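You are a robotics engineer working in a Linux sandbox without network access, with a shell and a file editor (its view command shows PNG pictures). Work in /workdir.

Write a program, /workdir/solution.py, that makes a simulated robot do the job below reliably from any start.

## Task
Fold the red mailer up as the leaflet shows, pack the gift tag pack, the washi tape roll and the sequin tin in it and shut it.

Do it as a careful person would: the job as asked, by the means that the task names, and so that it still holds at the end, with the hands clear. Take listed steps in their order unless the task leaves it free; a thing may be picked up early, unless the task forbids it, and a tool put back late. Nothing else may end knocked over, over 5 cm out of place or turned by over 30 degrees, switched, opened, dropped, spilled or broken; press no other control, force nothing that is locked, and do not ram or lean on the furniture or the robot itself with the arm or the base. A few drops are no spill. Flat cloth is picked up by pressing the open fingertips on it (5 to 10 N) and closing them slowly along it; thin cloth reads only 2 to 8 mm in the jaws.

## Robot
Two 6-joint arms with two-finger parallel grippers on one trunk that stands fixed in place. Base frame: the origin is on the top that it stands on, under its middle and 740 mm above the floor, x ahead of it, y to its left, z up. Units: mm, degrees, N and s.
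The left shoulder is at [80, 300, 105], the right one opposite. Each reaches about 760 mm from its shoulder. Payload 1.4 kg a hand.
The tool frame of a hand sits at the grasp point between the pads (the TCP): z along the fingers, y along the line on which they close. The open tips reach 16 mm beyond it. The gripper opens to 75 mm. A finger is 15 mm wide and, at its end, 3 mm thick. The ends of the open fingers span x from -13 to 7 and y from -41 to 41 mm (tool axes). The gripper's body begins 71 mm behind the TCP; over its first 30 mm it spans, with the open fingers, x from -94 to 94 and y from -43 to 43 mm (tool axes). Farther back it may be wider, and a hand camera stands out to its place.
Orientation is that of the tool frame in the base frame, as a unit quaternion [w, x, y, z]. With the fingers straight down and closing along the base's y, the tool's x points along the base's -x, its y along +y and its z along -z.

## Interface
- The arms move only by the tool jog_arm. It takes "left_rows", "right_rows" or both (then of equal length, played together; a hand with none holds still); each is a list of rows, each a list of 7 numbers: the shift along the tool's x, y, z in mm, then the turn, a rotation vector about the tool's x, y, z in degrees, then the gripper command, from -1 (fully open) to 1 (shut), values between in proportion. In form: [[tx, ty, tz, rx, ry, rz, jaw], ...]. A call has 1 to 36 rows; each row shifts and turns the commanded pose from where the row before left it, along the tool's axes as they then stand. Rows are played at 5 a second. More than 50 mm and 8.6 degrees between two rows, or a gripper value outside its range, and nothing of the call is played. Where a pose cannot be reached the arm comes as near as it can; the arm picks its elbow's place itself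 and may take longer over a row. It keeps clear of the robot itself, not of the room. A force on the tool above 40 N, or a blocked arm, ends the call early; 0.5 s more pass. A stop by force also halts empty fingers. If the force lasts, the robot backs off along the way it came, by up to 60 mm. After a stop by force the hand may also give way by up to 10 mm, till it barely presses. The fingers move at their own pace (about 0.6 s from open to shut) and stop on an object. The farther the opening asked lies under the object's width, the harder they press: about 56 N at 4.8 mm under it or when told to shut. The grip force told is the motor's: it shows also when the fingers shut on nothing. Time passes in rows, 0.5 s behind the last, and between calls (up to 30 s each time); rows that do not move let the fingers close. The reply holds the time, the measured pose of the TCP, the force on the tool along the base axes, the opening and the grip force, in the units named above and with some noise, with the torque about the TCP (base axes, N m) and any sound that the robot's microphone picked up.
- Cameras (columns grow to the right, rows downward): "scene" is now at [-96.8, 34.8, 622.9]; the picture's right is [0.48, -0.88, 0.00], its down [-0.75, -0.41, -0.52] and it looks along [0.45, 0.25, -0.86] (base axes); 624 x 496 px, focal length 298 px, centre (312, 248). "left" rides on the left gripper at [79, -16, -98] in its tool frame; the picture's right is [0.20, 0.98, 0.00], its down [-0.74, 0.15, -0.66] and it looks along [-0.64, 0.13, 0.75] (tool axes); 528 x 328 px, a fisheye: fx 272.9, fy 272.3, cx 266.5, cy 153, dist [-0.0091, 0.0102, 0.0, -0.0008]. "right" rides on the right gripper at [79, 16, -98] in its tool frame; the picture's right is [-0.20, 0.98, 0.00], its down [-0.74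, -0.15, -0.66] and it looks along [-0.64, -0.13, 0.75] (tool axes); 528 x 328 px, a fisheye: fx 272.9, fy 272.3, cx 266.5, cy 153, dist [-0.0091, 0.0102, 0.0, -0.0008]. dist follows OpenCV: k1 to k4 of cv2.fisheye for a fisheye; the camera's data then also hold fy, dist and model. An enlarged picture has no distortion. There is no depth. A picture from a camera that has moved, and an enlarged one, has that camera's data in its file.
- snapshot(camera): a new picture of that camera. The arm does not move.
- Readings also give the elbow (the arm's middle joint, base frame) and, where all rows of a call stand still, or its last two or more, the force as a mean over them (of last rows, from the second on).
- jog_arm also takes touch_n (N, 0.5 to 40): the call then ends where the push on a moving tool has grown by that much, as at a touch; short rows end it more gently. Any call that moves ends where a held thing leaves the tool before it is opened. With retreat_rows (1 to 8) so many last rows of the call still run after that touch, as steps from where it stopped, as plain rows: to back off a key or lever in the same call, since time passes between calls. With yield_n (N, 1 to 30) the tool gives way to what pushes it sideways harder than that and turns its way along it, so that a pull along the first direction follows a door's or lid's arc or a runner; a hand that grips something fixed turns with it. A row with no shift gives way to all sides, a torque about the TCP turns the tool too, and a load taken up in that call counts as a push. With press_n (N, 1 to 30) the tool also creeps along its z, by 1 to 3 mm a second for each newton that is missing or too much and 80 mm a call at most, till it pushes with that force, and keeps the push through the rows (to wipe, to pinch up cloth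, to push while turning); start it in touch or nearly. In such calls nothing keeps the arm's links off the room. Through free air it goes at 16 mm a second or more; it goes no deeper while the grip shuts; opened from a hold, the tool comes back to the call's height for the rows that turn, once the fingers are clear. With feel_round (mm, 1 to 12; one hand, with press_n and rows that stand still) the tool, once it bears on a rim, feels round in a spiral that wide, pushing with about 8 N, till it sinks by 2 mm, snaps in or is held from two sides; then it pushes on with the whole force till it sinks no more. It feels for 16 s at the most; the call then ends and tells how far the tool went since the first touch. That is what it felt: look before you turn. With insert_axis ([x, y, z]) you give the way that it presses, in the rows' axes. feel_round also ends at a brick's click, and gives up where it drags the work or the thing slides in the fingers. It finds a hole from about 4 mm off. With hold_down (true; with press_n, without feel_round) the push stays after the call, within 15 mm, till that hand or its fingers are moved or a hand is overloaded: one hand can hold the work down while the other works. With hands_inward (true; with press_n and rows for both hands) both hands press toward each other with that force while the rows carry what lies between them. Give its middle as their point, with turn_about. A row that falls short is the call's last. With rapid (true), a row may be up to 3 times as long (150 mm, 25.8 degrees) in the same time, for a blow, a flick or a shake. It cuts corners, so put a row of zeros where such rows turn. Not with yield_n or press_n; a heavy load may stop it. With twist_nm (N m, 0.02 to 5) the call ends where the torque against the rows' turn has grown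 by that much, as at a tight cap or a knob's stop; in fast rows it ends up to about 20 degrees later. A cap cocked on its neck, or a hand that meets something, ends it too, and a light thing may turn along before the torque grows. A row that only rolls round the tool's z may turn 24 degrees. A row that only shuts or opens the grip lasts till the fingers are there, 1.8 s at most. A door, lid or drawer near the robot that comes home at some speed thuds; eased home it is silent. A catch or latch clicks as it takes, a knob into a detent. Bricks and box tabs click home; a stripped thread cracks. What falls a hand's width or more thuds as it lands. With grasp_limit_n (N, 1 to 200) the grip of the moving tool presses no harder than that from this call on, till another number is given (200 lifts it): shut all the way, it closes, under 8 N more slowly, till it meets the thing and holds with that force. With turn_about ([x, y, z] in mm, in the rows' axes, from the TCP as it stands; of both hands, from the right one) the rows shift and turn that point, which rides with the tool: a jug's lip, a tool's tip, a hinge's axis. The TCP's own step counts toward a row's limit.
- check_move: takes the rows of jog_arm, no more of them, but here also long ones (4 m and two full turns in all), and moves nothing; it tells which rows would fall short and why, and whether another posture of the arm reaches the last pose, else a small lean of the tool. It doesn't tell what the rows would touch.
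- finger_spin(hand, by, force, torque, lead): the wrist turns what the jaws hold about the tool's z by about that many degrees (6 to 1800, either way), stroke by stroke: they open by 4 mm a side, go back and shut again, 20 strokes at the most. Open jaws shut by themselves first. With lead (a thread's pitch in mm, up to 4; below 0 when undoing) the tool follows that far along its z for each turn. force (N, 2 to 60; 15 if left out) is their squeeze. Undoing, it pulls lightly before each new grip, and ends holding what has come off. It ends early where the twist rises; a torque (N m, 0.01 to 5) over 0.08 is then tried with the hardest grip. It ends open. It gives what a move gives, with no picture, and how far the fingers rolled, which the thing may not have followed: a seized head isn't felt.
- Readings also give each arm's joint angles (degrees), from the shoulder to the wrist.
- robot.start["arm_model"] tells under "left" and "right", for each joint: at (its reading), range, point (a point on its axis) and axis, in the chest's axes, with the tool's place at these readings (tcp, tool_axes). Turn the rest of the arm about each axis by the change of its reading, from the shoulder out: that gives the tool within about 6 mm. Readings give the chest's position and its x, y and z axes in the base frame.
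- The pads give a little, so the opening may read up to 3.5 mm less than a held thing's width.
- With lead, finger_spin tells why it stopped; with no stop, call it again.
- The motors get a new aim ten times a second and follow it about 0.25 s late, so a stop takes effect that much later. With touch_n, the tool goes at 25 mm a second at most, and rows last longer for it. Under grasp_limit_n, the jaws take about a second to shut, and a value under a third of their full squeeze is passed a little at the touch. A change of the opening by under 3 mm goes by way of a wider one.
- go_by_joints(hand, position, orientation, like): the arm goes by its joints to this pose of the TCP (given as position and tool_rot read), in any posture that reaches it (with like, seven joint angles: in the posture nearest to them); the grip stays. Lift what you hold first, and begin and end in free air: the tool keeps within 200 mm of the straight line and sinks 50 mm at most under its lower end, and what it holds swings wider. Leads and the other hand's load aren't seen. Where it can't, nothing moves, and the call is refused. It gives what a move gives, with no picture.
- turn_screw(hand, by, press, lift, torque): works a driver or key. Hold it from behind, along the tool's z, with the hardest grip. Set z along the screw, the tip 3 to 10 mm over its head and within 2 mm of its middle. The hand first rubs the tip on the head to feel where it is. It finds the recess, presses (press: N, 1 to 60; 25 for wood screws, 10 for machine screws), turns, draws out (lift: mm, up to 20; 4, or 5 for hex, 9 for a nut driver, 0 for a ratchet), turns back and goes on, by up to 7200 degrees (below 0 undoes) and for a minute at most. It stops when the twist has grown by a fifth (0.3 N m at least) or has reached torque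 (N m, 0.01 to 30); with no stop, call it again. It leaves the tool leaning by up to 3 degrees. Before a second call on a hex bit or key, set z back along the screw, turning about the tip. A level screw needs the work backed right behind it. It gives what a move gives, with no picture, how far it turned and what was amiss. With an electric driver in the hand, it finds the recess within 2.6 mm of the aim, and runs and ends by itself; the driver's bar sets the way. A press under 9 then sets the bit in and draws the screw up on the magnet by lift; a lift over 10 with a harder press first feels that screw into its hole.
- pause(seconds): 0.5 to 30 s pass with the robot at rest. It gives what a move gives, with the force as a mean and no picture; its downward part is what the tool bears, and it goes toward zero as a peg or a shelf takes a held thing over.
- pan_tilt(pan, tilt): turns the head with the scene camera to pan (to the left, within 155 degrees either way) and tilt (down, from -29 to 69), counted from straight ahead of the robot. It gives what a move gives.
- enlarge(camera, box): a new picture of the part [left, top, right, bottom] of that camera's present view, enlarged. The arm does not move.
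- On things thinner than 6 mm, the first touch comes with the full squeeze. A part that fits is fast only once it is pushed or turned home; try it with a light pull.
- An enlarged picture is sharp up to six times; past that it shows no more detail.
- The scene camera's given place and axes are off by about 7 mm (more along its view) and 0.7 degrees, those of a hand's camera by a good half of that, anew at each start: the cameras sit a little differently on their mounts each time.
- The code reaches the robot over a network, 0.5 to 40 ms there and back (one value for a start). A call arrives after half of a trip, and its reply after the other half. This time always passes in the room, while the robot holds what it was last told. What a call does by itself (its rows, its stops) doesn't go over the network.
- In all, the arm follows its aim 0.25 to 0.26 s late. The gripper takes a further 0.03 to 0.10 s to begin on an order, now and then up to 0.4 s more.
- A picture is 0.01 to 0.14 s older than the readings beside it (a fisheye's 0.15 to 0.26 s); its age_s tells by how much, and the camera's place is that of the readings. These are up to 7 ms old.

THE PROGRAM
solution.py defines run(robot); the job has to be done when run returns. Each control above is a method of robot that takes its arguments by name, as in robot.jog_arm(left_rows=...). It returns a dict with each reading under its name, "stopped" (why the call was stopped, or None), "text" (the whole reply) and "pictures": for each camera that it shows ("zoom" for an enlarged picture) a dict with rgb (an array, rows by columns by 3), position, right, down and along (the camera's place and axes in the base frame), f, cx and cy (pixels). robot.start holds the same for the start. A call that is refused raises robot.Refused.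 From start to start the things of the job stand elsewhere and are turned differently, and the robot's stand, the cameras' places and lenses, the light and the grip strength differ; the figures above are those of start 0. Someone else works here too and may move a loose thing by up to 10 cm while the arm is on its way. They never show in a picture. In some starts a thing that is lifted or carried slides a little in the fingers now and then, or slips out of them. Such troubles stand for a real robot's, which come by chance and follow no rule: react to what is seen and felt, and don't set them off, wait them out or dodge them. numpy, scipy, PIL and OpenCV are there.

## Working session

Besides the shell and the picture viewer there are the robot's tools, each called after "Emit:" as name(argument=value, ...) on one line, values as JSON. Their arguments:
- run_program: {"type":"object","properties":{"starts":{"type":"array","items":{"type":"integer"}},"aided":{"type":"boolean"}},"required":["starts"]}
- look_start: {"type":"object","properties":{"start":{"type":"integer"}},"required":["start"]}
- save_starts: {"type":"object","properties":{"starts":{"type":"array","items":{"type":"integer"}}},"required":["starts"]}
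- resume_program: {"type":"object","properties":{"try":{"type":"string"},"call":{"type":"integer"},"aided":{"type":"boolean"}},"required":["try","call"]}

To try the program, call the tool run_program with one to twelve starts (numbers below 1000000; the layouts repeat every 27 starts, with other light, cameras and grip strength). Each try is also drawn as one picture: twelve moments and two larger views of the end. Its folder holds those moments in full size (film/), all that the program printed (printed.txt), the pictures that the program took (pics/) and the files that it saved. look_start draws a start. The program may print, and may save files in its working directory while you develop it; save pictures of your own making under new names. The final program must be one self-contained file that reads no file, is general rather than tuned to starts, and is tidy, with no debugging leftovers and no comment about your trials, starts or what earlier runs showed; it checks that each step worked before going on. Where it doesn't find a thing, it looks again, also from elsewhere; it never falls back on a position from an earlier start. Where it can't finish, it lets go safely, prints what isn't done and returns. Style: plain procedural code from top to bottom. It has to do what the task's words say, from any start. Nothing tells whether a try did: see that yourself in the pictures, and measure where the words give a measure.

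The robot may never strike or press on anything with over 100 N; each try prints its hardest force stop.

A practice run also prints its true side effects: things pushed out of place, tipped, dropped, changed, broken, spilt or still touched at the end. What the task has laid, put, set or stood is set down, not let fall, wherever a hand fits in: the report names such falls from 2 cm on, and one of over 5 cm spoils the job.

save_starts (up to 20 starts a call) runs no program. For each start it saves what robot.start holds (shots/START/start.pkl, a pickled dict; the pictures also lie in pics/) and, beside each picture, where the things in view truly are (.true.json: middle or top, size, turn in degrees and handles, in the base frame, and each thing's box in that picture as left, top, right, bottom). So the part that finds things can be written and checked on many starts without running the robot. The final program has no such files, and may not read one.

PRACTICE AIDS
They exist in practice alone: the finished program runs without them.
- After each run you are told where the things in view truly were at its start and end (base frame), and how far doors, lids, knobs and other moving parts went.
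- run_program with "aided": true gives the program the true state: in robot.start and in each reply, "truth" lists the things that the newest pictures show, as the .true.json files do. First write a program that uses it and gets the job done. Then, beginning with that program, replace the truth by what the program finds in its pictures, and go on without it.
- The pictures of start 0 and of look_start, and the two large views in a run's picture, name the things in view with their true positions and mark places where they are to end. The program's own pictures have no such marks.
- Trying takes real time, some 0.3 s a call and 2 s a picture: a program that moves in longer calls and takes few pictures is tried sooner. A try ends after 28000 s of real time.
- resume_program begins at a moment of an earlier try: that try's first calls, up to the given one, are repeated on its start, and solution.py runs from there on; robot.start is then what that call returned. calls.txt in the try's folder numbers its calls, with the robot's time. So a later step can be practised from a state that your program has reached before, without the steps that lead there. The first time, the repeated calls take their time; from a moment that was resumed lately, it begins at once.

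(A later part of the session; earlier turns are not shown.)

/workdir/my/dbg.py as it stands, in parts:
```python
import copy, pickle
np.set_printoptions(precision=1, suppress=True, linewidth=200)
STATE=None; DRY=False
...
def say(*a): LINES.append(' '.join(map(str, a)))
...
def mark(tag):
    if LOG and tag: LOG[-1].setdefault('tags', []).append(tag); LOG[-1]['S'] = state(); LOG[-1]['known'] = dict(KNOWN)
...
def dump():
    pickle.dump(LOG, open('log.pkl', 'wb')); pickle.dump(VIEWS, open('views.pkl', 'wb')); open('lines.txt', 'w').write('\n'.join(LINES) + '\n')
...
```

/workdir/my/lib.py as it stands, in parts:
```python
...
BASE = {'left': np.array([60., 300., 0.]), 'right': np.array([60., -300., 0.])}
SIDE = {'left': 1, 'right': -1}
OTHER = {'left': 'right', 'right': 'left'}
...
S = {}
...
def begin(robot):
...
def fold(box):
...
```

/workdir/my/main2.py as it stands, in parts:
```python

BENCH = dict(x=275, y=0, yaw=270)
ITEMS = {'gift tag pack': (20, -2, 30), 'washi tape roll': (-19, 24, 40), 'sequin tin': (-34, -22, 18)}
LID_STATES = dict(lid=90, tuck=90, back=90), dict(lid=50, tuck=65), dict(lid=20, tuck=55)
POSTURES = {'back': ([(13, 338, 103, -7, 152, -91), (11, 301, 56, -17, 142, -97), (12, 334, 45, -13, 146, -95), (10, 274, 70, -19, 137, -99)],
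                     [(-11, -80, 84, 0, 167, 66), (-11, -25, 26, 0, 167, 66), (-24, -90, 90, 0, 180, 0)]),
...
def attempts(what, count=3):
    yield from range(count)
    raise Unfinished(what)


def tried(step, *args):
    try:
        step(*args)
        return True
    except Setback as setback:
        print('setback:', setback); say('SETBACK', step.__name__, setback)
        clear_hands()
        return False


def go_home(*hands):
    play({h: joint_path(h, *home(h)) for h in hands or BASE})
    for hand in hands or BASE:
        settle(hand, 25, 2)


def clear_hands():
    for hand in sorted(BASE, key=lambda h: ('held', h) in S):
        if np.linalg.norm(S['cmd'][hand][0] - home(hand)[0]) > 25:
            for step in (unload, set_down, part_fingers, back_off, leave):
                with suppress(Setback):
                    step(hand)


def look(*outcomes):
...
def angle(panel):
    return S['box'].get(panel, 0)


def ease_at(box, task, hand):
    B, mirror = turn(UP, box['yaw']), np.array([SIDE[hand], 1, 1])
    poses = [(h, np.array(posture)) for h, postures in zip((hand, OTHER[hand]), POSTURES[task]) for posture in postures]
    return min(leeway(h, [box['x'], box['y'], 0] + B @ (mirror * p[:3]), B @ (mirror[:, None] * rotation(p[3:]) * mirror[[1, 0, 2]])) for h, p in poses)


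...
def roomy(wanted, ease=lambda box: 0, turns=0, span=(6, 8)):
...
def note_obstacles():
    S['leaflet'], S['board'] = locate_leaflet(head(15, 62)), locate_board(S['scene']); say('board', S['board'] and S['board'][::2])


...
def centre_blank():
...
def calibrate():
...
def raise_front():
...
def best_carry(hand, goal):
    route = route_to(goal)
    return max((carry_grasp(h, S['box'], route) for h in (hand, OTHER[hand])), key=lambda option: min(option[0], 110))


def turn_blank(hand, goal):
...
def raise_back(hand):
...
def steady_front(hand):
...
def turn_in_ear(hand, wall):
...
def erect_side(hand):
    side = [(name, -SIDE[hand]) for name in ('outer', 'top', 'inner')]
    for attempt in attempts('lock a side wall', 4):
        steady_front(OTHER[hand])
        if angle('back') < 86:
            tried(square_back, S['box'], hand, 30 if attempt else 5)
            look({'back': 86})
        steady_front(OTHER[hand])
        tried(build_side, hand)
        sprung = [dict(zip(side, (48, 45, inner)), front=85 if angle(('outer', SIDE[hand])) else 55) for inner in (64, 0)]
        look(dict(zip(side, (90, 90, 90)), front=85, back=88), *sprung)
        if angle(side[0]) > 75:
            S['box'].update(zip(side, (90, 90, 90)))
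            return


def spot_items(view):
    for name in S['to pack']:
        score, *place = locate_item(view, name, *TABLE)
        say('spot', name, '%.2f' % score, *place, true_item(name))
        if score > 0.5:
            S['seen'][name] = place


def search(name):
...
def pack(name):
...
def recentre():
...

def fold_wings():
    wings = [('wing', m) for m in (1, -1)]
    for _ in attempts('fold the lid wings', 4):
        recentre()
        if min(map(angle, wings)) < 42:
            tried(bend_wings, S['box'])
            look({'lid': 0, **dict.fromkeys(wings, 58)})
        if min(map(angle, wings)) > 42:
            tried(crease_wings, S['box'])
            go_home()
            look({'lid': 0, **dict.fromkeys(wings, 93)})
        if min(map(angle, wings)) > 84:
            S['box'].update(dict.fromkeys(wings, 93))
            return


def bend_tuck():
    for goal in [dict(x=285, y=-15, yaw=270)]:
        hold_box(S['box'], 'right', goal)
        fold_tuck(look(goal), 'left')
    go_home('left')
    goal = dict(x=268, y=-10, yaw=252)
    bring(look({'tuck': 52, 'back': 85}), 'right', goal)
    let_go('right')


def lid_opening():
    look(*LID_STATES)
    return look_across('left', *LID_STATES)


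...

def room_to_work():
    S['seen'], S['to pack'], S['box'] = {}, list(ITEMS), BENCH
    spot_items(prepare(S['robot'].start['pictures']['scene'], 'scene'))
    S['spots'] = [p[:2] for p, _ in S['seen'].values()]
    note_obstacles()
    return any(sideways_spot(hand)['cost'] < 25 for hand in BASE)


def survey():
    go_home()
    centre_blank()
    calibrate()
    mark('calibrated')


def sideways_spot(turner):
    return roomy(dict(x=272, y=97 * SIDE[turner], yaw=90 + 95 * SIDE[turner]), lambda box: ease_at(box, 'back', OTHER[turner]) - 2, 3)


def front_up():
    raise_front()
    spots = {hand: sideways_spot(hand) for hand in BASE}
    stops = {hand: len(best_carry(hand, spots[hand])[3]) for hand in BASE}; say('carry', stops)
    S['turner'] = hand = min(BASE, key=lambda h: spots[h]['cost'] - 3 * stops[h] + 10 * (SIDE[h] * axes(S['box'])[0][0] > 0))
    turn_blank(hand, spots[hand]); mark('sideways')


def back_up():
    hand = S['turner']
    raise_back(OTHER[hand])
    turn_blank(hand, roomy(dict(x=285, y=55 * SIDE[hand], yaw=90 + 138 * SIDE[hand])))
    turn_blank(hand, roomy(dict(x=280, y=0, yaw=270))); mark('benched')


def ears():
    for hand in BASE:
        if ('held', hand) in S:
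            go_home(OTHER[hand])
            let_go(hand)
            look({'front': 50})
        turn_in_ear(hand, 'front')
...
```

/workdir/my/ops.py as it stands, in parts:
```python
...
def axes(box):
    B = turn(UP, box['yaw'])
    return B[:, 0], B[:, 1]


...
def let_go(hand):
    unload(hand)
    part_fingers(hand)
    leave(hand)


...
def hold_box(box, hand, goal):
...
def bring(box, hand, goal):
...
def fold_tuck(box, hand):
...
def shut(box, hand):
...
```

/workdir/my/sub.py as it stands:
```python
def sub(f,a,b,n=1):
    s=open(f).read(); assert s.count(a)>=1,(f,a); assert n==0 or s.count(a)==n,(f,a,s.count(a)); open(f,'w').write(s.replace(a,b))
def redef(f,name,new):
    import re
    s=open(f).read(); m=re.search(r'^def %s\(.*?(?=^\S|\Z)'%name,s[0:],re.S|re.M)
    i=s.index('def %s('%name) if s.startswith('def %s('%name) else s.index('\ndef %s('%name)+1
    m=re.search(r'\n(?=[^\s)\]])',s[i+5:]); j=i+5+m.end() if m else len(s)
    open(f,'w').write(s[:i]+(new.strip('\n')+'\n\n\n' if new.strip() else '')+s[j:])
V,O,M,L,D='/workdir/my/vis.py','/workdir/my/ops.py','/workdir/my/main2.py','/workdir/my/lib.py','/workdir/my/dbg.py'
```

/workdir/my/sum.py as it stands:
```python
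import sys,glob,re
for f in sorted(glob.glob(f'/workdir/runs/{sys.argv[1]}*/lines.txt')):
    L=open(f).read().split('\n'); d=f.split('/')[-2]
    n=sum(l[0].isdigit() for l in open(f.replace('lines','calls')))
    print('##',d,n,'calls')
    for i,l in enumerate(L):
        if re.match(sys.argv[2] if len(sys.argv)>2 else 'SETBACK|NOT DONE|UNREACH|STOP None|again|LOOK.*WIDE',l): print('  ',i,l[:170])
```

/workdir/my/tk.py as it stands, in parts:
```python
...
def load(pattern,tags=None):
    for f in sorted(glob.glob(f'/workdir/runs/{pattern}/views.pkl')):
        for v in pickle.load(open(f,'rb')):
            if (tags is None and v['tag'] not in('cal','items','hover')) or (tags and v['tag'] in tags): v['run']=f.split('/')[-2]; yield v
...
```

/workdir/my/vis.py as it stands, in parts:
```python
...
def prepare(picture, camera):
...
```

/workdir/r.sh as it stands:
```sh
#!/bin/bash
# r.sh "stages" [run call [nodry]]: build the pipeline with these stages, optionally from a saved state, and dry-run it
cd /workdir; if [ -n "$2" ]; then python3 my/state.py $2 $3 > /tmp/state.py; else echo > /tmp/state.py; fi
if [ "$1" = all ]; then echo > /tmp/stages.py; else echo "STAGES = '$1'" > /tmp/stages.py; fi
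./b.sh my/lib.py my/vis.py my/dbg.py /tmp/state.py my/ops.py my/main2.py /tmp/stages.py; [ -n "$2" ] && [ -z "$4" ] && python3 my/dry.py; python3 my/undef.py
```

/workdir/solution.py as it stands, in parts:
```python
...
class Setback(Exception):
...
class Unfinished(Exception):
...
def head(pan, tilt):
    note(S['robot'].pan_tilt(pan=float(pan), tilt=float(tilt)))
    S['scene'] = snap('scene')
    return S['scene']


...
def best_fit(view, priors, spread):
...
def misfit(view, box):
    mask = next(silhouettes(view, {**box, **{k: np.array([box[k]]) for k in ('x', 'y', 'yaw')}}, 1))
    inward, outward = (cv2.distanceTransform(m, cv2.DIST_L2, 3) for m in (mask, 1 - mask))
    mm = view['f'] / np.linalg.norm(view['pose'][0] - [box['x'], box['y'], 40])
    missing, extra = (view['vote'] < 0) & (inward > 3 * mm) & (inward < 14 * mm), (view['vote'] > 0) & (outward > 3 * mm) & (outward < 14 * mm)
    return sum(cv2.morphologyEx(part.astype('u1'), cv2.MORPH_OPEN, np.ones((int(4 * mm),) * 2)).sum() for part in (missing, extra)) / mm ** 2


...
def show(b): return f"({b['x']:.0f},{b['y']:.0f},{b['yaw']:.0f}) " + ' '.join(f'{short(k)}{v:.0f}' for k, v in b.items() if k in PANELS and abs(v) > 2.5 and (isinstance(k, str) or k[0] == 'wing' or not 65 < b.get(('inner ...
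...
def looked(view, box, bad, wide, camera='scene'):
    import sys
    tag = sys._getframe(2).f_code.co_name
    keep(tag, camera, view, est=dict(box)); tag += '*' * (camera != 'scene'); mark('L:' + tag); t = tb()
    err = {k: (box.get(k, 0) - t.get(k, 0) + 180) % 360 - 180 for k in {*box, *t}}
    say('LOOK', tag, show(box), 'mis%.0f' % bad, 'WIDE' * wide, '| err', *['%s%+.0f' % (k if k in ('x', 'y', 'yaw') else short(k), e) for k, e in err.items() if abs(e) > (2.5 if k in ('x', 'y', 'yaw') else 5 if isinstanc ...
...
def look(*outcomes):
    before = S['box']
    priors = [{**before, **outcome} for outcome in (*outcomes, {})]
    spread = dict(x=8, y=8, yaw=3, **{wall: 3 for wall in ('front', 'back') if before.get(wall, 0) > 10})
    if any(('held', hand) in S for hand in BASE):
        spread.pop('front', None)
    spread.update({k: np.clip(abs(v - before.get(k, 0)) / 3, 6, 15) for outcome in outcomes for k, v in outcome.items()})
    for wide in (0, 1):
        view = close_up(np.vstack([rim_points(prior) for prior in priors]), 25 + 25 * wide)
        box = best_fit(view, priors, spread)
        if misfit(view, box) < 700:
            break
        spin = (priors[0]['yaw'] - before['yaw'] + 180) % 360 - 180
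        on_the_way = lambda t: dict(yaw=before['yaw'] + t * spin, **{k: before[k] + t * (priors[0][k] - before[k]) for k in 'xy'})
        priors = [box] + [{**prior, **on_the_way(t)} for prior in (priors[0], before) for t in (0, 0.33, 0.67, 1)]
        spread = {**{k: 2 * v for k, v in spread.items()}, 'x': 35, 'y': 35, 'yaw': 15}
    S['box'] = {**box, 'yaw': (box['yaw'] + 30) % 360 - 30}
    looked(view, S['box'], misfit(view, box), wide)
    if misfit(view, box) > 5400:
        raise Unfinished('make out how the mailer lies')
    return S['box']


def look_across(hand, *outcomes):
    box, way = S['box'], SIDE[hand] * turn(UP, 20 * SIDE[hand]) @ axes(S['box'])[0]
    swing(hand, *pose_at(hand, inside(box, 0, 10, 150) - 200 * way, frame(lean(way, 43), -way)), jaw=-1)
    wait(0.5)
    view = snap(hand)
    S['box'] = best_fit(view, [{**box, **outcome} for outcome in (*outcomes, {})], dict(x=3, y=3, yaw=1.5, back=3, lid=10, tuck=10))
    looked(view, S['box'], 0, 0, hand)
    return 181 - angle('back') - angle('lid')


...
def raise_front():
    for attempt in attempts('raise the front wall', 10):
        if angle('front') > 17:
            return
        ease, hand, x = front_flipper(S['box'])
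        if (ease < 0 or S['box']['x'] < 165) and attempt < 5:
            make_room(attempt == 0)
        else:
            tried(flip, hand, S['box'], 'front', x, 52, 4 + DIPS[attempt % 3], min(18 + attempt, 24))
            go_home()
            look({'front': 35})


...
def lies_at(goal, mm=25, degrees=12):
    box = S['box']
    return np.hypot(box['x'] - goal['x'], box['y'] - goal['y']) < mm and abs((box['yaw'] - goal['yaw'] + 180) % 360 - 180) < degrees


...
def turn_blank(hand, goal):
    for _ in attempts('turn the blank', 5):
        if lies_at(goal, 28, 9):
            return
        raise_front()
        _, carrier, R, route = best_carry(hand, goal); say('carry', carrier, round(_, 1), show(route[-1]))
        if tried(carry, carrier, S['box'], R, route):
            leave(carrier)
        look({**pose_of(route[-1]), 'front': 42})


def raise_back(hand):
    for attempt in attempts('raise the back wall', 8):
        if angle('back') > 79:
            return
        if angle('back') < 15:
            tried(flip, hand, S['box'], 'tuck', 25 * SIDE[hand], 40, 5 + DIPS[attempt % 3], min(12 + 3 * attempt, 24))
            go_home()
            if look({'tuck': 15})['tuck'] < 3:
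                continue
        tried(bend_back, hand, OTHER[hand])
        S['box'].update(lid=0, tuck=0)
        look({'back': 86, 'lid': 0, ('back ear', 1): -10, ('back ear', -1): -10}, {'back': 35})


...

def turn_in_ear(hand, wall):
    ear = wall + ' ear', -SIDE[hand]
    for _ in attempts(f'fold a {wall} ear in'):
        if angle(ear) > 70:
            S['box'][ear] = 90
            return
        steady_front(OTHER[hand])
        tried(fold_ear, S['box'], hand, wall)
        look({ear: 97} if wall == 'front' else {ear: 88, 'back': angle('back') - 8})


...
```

View /workdir/shots/12/pics/000_scene.png

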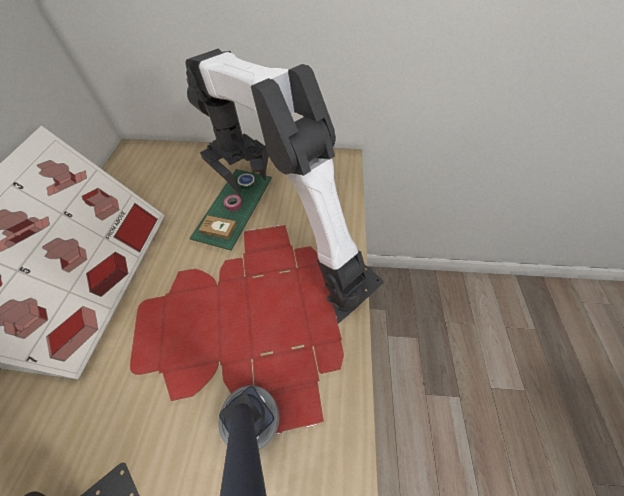

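```bash
cd /workdir && python3 - <<'E'
exec(open('/workdir/my/sub.py').read())
s=open(M).read()
i=s.index('def room_to_work():')
s=s[:i]+'''def room_to_work():
    S['seen'], S['to pack'], S['box'] = {}, list(ITEMS), BENCH
    spot_items(prepare(S['robot'].start['pictures']['scene'], 'scene'))
    S['spots'] = [p[:2] for p, _ in S['seen'].values()]
    note_obstacles()
    return any(sideways_spot(hand)['cost'] < 25 for hand in BASE)


def sideways_spot(turner):
    wanted = dict(x=272, y=97 * SIDE[turner], yaw=90 + 95 * SIDE[turner])
    return roomy(wanted, lambda box: ease_at(box, 'back', OTHER[turner]) - 2, 3)


def survey():
    go_home()
    centre_blank()
    calibrate()
    mark('calibrated')


def front_up():
    raise_front()
    spots = {hand: sideways_spot(hand) for hand in BASE}
    stops = {hand: len(best_carry(hand, spots[hand])[3]) for hand in BASE}; say('carry', stops)
    S['turner'] = hand = min(BASE, key=lambda h: spots[h]['cost'] - 3 * stops[h] + 10 * (SIDE[h] * axes(S['box'])[0][0] > 0))
    turn_blank(hand, spots[hand]); mark('sideways')


def back_up():
    hand = S['turner']
    raise_back(OTHER[hand])
    turn_blank(hand, roomy(dict(x=285, y=55 * SIDE[hand], yaw=90 + 138 * SIDE[hand])))
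    turn_blank(hand, roomy(dict(x=280, y=0, yaw=270))); mark('benched')


def ears_in():
    for hand in BASE:
        if ('held', hand) in S:
            go_home(OTHER[hand])
            let_go(hand)
            look({'front': 50})
        turn_in_ear(hand, 'front')
        turn_in_ear(hand, 'back')
    mark('ears')


def sides_up():
    for hand in ('right', 'left'):
        erect_side(hand); mark('erected')


def pack_all():
    while S['to pack']:
        pack(S['to pack'][0])
        del S['to pack'][0]
    go_home(); mark('packed')


def wings_in():
    wings = [('wing', m) for m in (1, -1)]
    for _ in attempts('fold the lid wings', 4):
        recentre()
        if min(map(angle, wings)) < 42:
            tried(bend_wings, S['box'])
            look({'lid': 0, **dict.fromkeys(wings, 58)})
        if min(map(angle, wings)) > 42:
            tried(crease_wings, S['box'])
            go_home()
            look({'lid': 0, **dict.fromkeys(wings, 93)})
        if min(map(angle, wings)) > 84:
            S['box'].update(dict.fromkeys(wings, 93))
            return


def tuck_in():
    for _ in attempts('fold the tuck flap'):
        recentre()
        tried(bend_tuck)
        if look({**SHUTTING_SPOT, 'tuck': 52})['tuck'] > 35:
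            mark('folded')
            return


def lid_down():
    for _ in attempts('shut the lid', 5):
        tried(close_lid)
        opening = lid_opening()
        go_home()
        if opening < 5:
            return


STEPS = [('find the mailer', survey), ('raise the front wall', front_up), ('raise the back wall', back_up),
         ('turn the ears in', ears_in), ('lock the side walls', sides_up), ('pack the three things', pack_all),
         ('fold the lid wings', wings_in), ('fold the tuck flap', tuck_in), ('shut the lid', lid_down)]


def run(robot):
    begin(robot)
    left = list(STEPS)
    if STATE: left = [step for step in STEPS if step[1].__name__ in STAGES.split()]
    if not STATE and not room_to_work():
        print('The leaflet or the board leaves no room to fold. Not done:', ', '.join(what for what, _ in left)); say('NOT DONE no room'); dump()
        return
    try:
        while left:
            what, step = left[0]
            for _ in attempts(what):
                if tried(step):
                    break
                if step is not survey:
                    look()
            del left[0]
        print('The mailer is folded, packed and shut.')
    except Exception as trouble:
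        say('NOT DONE', trouble); say(traceback.format_exc() * (not isinstance(trouble, Unfinished)))
        clear_hands()
        print(f'Could not {trouble}.' if isinstance(trouble, Unfinished) else repr(trouble), 'Not done:', ', '.join(what for what, _ in left))
    dump()
'''
open(M,'w').write(s)
redef(M,'fold_wings','')
redef(M,'bend_tuck','''
def bend_tuck():
    hold_box(S['box'], 'right', TUCKING_SPOT)
    fold_tuck(look(TUCKING_SPOT), 'left')
    go_home('left')
    bring(look({'tuck': 52, 'back': 85}), 'right', SHUTTING_SPOT)
    let_go('right')
''')
sub(M,"BENCH = dict(x=275, y=0, yaw=270)\n","BENCH = dict(x=275, y=0, yaw=270)\nTUCKING_SPOT = dict(x=285, y=-15, yaw=270)\nSHUTTING_SPOT = dict(x=268, y=-10, yaw=252)\n")
sub(M,"""    for attempt in attempts('lock a side wall', 4):
        steady_front(OTHER[hand])
        if angle('back') < 86:""","""    for attempt in attempts('lock a side wall', 5):
        if angle(side[0]) > 75:
            S['box'].update(zip(side, (90, 90, 90)))
            return
        steady_front(OTHER[hand])
        if angle('back') < 86:""")
sub(M,""", front=85, back=88), *sprung)
        if angle(side[0]) > 75:
            S['box'].update(zip(side, (90, 90, 90)))
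            return
""",""", front=85, back=88), *sprung)
""")
sub(M,"print('setback:', setback); say(","say(")
sub(D,"import copy, pickle","import copy, pickle, traceback")
E
sed -n '/^def attempts/,/^def go_home/p' my/main2.py; cat b.sh my/undef.py; grep -n "STAGES\|done\|NOT" my/dry.py my/sum.py
```

```text
def attempts(what, count=3):
    yield from range(count)
    raise Unfinished(what)


def tried(step, *args):
    try:
        step(*args)
        return True
    except Setback as setback:
        say('SETBACK', step.__name__, setback)
        clear_hands()
        return False


def go_home(*hands):
#!/bin/bash
cd /workdir; cat "$@" > solution.py; python3 -c "import solution"
import builtins,sys,dis,types; sys.path.insert(0,'/workdir'); import solution as M
def walk(c):
    for i in dis.get_instructions(c):
        if i.opname=='LOAD_GLOBAL' and not hasattr(M,i.argval) and not hasattr(builtins,i.argval): print('undefined',c.co_name,i.argval)
    for k in c.co_consts:
        if isinstance(k,types.CodeType): walk(k)
walk(compile(open('/workdir/solution.py').read(),'s','exec'))
my/sum.py:7:        if re.match(sys.argv[2] if len(sys.argv)>2 else 'SETBACK|NOT DONE|UNREACH|STOP None|again|LOOK.*WIDE',l): print('  ',i,l[:170])
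```

```bash
cd /workdir && grep -h "^LOOK" runs/08[4-7]_start*/lines.txt | python3 -c "
import sys,re
L=[(int(re.search(r'mis(\d+)',l)[1]),l.strip()) for l in sys.stdin]
L.sort(reverse=True); print(len(L),[sum(m>t for m,_ in L) for t in (700,1200,2000,3000,4000,5400)])
for m,l in L[:14]: print(l[:190])
"; for d in runs/08[0-7]_start*; do python3 - $d <<'E'
import pickle,sys,numpy as np,os
d=sys.argv[1]
if not os.path.exists(d+'/log.pkl'): sys.exit()
L=pickle.load(open(d+'/log.pkl','rb'))
last={};tag=''
for i,e in enumerate(L):
    tag=e.get('tags',[tag])[-1]
    for n in ('gift tag pack','washi tape roll','sequin tin'):
        k=e['known'].get(n)
        if k:
            c=np.array(k['centre'])
            if n in last and np.linalg.norm((c-last[n])[:2])>25 and c[2]<20 and last[n][2]<20 and abs(c[1])>130: print(d[5:],i,tag,n,last[n],c)
            last[n]=c
E
done
```

```text
1222 [203, 51, 21, 11, 6, 4]
LOOK pack (223,100,297) F88 B116 L-10 mis6594 WIDE | err T-7 x+74 B+26 yaw+44 y-41
LOOK fetch (221,100,298) F85 B116 L-10 mis6263 WIDE | err T-7 x+72 B+25 yaw+46 y-41
LOOK fetch (189,152,286) F87 B116 L-10 mis5824 WIDE | err T-7 x+54 B+25 yaw+50 y-84
LOOK pack (188,152,286) F85 B116 L-10 mis5704 WIDE | err T-7 x+54 B+25 yaw+51 y-84
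LOOK turn_blank (219,2,312) F77 B66 L-11 be+-32 be--13 mis4960 WIDE | err B-10 F+29 fe-+40 be+-19
LOOK turn_blank (223,6,315) F73 B66 L-14 be+-23 be--17 mis4244 WIDE | err F+26 fe-+44 B-12
LOOK turn_blank (223,2,314) F73 B66 L-10 be+-16 be--14 mis3986 WIDE | err F+25 fe-+44 B-11
LOOK fold_wings (-60,395,3) F79 B118 L-10 w+76 w-70 mis3844 WIDE | err w-+69 w++76 F-5 yaw-55 y+8 T-7 x-81 B+28
LOOK turn_blank (226,-7,315) F80 B64 L-12 be+-16 be--14 mis3626 WIDE | err B-13 fe-+47 F+33
LOOK raise_back (232,-88,-10) F41 B85 L-10 be+-16 be--14 mis3279 WIDE | err fe--20
LOOK turn_blank (230,8,315) F58 B80 L-16 be+-11 be--31 mis3020 WIDE | err F+10 B-5 fe-+43 be++20
LOOK turn_blank (220,-1,312) F52 B70 L-11 be+-32 be--13 mis2879 WIDE | err F+8 fe-+26 be+-23
LOOK fold_wings (226,261,-28) F78 B111 L-10 w+86 w--31 mis2811 WIDE | err w--32 w++86 F-6 yaw+56 y-25 T-7 x+89 B+20
LOOK raise_back (205,-77,-9) F38 B85 L-12 be+-16 be--14 mis2541 WIDE | err fe--21 y+3
081_start30 304 L:pack washi tape roll [105. 562.  14.] [ 45. 547.  14.]
083_start56 306 L:pack sequin tin [133. 538.  14.] [158. 556.  14.]
084_start12 36 calibrated gift tag pack [ 418. -184.   14.] [ 396. -222.   14.]
084_start12 36 calibrated washi tape roll [ 465. -260.   14.] [ 453. -291.   14.]
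084_start35 213 L:ears gift tag pack [ 390. -249.   14.] [ 422. -249.   14.]
084_start35 213 L:ears washi tape roll [ 306. -281.   14.] [ 364. -290.   14.]
084_start35 382 packed washi tape roll [197. 303.  12.] [148. 370.  17.]
084_start35 393 packed washi tape roll [169. 348.  18.] [178. 223.  15.]
084_start35 400 L:fold_wings washi tape roll [178. 223.  15.] [191. 300.  13.]
084_start35 401 L:fold_wings washi tape roll [191. 300.  13.] [228. 272.  13.]
084_start35 429 L:fold_wings washi tape roll [238. 285.  13.] [128. 406.  12.]
084_start35 433 pushed washi tape roll [123. 406.  13.] [150. 398.  14.]
084_start35 443 free washi tape roll [185. 399.  13.] [140. 417.  12.]
084_start35 445 L:fold_wings washi tape roll [136. 395.  13.] [ 37. 467.  18.]
084_start35 466 L:fold_wings washi tape roll [ 38. 457.  13.] [117. 409.  13.]
086_start34 229 under gift tag pack [ 251. -317.   14.] [ 251. -280.   14.]
086_start34 309 under washi tape roll [ 333. -288.   14.] [ 338. -258.   15.]
086_start60 375 free washi tape roll [302. -92.  11.] [ 302. -147.   11.]
086_start60 375 free sequin tin [ 255. -104.   11.] [ 255. -162.   11.]
086_start60 376 L:fold_wings washi tape roll [ 302. -147.   11.] [ 276. -149.   11.]
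086_start60 376 L:fold_wings sequin tin [ 255. -162.   11.] [ 226. -158.   11.]
086_start62 262 under washi tape roll [ 307. -284.   14.] [ 309. -259.   14.]
086_start62 300 upright gift tag pack [ 390. -251.   14.] [ 350. -311.   14.]
086_start62 300 upright washi tape roll [ 309. -259.   14.] [ 260. -306.   14.]
086_start64 326 L:pack washi tape roll [253. 553.  14.] [282. 544.  14.]
086_start7 240 under gift tag pack [ 258. -314.   14.] [ 258. -273.   14.]
086_start7 320 under gift tag pack [ 229. -222.   13.] [ 233. -195.   13.]
086_start7 320 under washi tape roll [ 332. -290.   14.] [ 338. -258.   16.]
086_start70 348 L:pack sequin tin [177. 605.  14.] [132. 627.  14.]
087_start61 228 under gift tag pack [ 258. -318.   14.] [ 261. -280.   14.]
087_start88 254 under gift tag pack [ 250. -306.   14.] [ 257. -267.   14.]
```

```bash
cd /workdir && python3 - <<'E'
exec(open('/workdir/my/sub.py').read())
redef(M,'attempts','''
def attempts(what, count=3):
    yield from range(count)
    raise Unfinished(what)


def until(done, what, count):
    yield from takewhile(lambda _: not done(), range(count))
    if not done():
        raise Unfinished(what)
''')
sub(M,"""    S['box'] = {**box, 'yaw': (box['yaw'] + 30) % 360 - 30}
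    looked(view, S['box'], misfit(view, box), wide)
    if misfit(view, box) > 5400:
        raise Unfinished('make out how the mailer lies')
    return S['box']
""","""    S['box'] = {**box, 'yaw': (box['yaw'] + 30) % 360 - 30}
    looked(view, S['box'], misfit(view, box), wide)
    if misfit(view, box) > 5400:
        raise Setback('the mailer is not where it was')
    return S['box']


def find_again():
    for pan in (15, -20, 45):
        box = S['box']
        around = [{**box, 'x': box['x'] + dx, 'y': box['y'] + dy} for dx, dy in product((0, -80, 80), repeat=2)]
        S['box'] = best_fit(head(pan, 62), around, dict(x=30, y=30, yaw=18))
        with suppress(Setback):
            return look()
    raise Unfinished('make out how the mailer lies')
""")
sub(M,"""                if step is not survey:
                    look()
""","""                if step is not survey:
                    find_again()
""")
sub(M,"""    for attempt in attempts('raise the front wall', 10):
        if angle('front') > 17:
            return
""","""    for attempt in until(lambda: angle('front') > 17, 'raise the front wall', 10):
""")
sub(M,"""    for _ in attempts('turn the blank', 5):
        if lies_at(goal, 28, 9):
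            return
""","""    for _ in until(lambda: lies_at(goal, 28, 9), 'turn the blank', 5):
""")
sub(M,"""    for attempt in attempts('raise the back wall', 8):
        if angle('back') > 79:
            return
""","""    for attempt in until(lambda: angle('back') > 79, 'raise the back wall', 8):
""")
redef(M,'turn_in_ear','''
def turn_in_ear(hand, wall):
    ear = wall + ' ear', -SIDE[hand]
    for _ in until(lambda: angle(ear) > 70, f'fold a {wall} ear in', 5):
        steady_front(OTHER[hand])
        tried(fold_ear, S['box'], hand, wall)
        look({ear: 97} if wall == 'front' else {ear: 88, 'back': angle('back') - 8})
    S['box'][ear] = 90
''')
sub(M,"""    for attempt in attempts('lock a side wall', 5):
        if angle(side[0]) > 75:
            S['box'].update(zip(side, (90, 90, 90)))
            return
""","""    for attempt in until(lambda: angle(side[0]) > 75, 'lock a side wall', 4):
""")
sub(M,""", front=85, back=88), *sprung)
""",""", front=85, back=88), *sprung)
    S['box'].update(zip(side, (90, 90, 90)))
""")
redef(M,'wings_in','''
def wings_in():
    wings = [('wing', m) for m in (1, -1)]
    for _ in until(lambda: min(map(angle, wings)) > 84, 'fold the lid wings', 4):
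        recentre()
        if min(map(angle, wings)) < 42:
            tried(bend_wings, S['box'])
            look({'lid': 0, **dict.fromkeys(wings, 58)})
        if min(map(angle, wings)) > 42:
            tried(crease_wings, S['box'])
            go_home()
            look({'lid': 0, **dict.fromkeys(wings, 93)})
    S['box'].update(dict.fromkeys(wings, 93))
''')
E
./r.sh all; python3 my/dry.py 3 | tail -3; cat > /tmp/t.py <<'E'
import pickle,time,json
exec(open('/workdir/solution.py').read())
for s in (3,5,7,8):
    st0=pickle.load(open(f'/workdir/shots/{s}/start.pkl','rb'))
    class R: start=st0; Refused=Exception
    begin(R)
    t=[t for t in json.load(open(f'/workdir/shots/{s}/pics/000_scene.true.json')) if t['name']=='red mailer'] if isinstance(json.load(open(f'/workdir/shots/{s}/pics/000_scene.true.json')),list) else [t for t in json.load(open(f'/workdir/shots/{s}/pics/000_scene.true.json'))['things'] if t['name']=='red mailer']
    t=t[0]; view=prepare(st0['pictures']['scene'],'scene')
    box=dict(x=t['centre'][0]+70,y=t['centre'][1]-75,yaw=t['yaw']+15)
    t0=time.time()
    around = [{**box, 'x': box['x'] + dx, 'y': box['y'] + dy} for dx, dy in product((0, -80, 80), repeat=2)]
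    b=best_fit(view, around, dict(x=30, y=30, yaw=18))
    print(s,t['centre'],t['yaw'],show(b),time.time()-t0)
E
python3 /tmp/t.py
```

```text
undefined run STAGES
!! ['play', 'swing', 'reach', 'hold_wall'] right sweeps ('top', 1) 12 row 18
The mailer is folded, packed and shut.
calls 371 rows 2444
3 [182.0, 140.0, 2.0] 92.0 (169,134,92)  1.3911993503570557
5 [252.0, 156.0, 2.0] 66.0 (259,155,65)  1.4811208248138428
7 [127.0, 131.0, 2.0] -86.0 (129,130,-86)  1.5380735397338867
8 [148.0, 90.0, 2.0] -77.0 (146,86,-77)  1.4645943641662598
```

```bash
cd /workdir && python3 - <<'E'
import ast
for f in ('lib','vis','ops','main2'):
    t=ast.parse(open(f'my/{f}.py').read())
    print(f, ' '.join(n.name if hasattr(n,'name') else '['+ast.unparse(n.targets[0])+']' for n in t.body if not isinstance(n,(ast.Import,ast.ImportFrom))))
E
python3 --version
```

```text
lib [UP] [BASE] [SIDE] [OTHER] [LIMITS] [STIFF] [SAG] [USUAL_ERROR] [ERROR_SPREAD] [TIP] [GRIPPER] [HULL] [S] Setback Unfinished unit rotation turn cross frame ik chain fk clearance room obstacle_gap leeway spaced torques sagged corrected true_pose motor_pose note wait reading measured force sync begin blend between dense play move shift grip joint_path swing settle settle_both pose_at leaning both panel_table [PANELS] twist [HINGES] fold on tool lean tip_of press unpress
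vis [MOUNT] [VIEWPOINTS] outline_table [(OWNER, RIM, OUTWARD, CUT, FENCES)] mounted shifted project arm_cover prepare snap head close_up frames rim_points first_hit visible_rim edge_profile match_edges edge_errors locate_blank fit_edges silhouettes fit_region best_fit misfit fit_camera [FINGER_ENDS] finger_ends solve_errors top_face tints match_item locate_item on_board items_around sampled locate_leaflet locate_board
ops jaw_for home axes nearest_first near_end pinching back_off reach pad_of slide pivoted shove land flap_edge flip_grasp flip pinch_front carried carry_grasp carry hold_wall fold_ear square_back sideways upright_front roll_side catch_side comb_side lock_side unload set_down part_fingers let_go leave pin_floor over_crease facing_crease lift_lid crease_back inside finger_room grasp_for swing_wide hover holding pick placing place set_aside nudge withdraw hold_box bring wing_spot bend_wings crease_wings fold_tuck pointing back_stop shut press_home
main2 [BENCH] [TUCKING_SPOT] [SHUTTING_SPOT] [ITEMS] [LID_STATES] [POSTURES] [DIPS] [TABLE] attempts until tried go_home clear_hands look find_again look_across angle ease_at crowding roomy route_to note_obstacles front_flipper flipping_ease find_blank centre_blank calibrate make_room raise_front pose_of lies_at best_carry turn_blank raise_back bend_back steady_front turn_in_ear build_side erect_side spot_items search in_box seen_in_box packed fetch pack recentre bend_tuck lid_opening close_lid room_to_work sideways_spot survey front_up back_up ears_in sides_up pack_all wings_in tuck_in lid_down [STEPS] run
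Python 3.13.15
```

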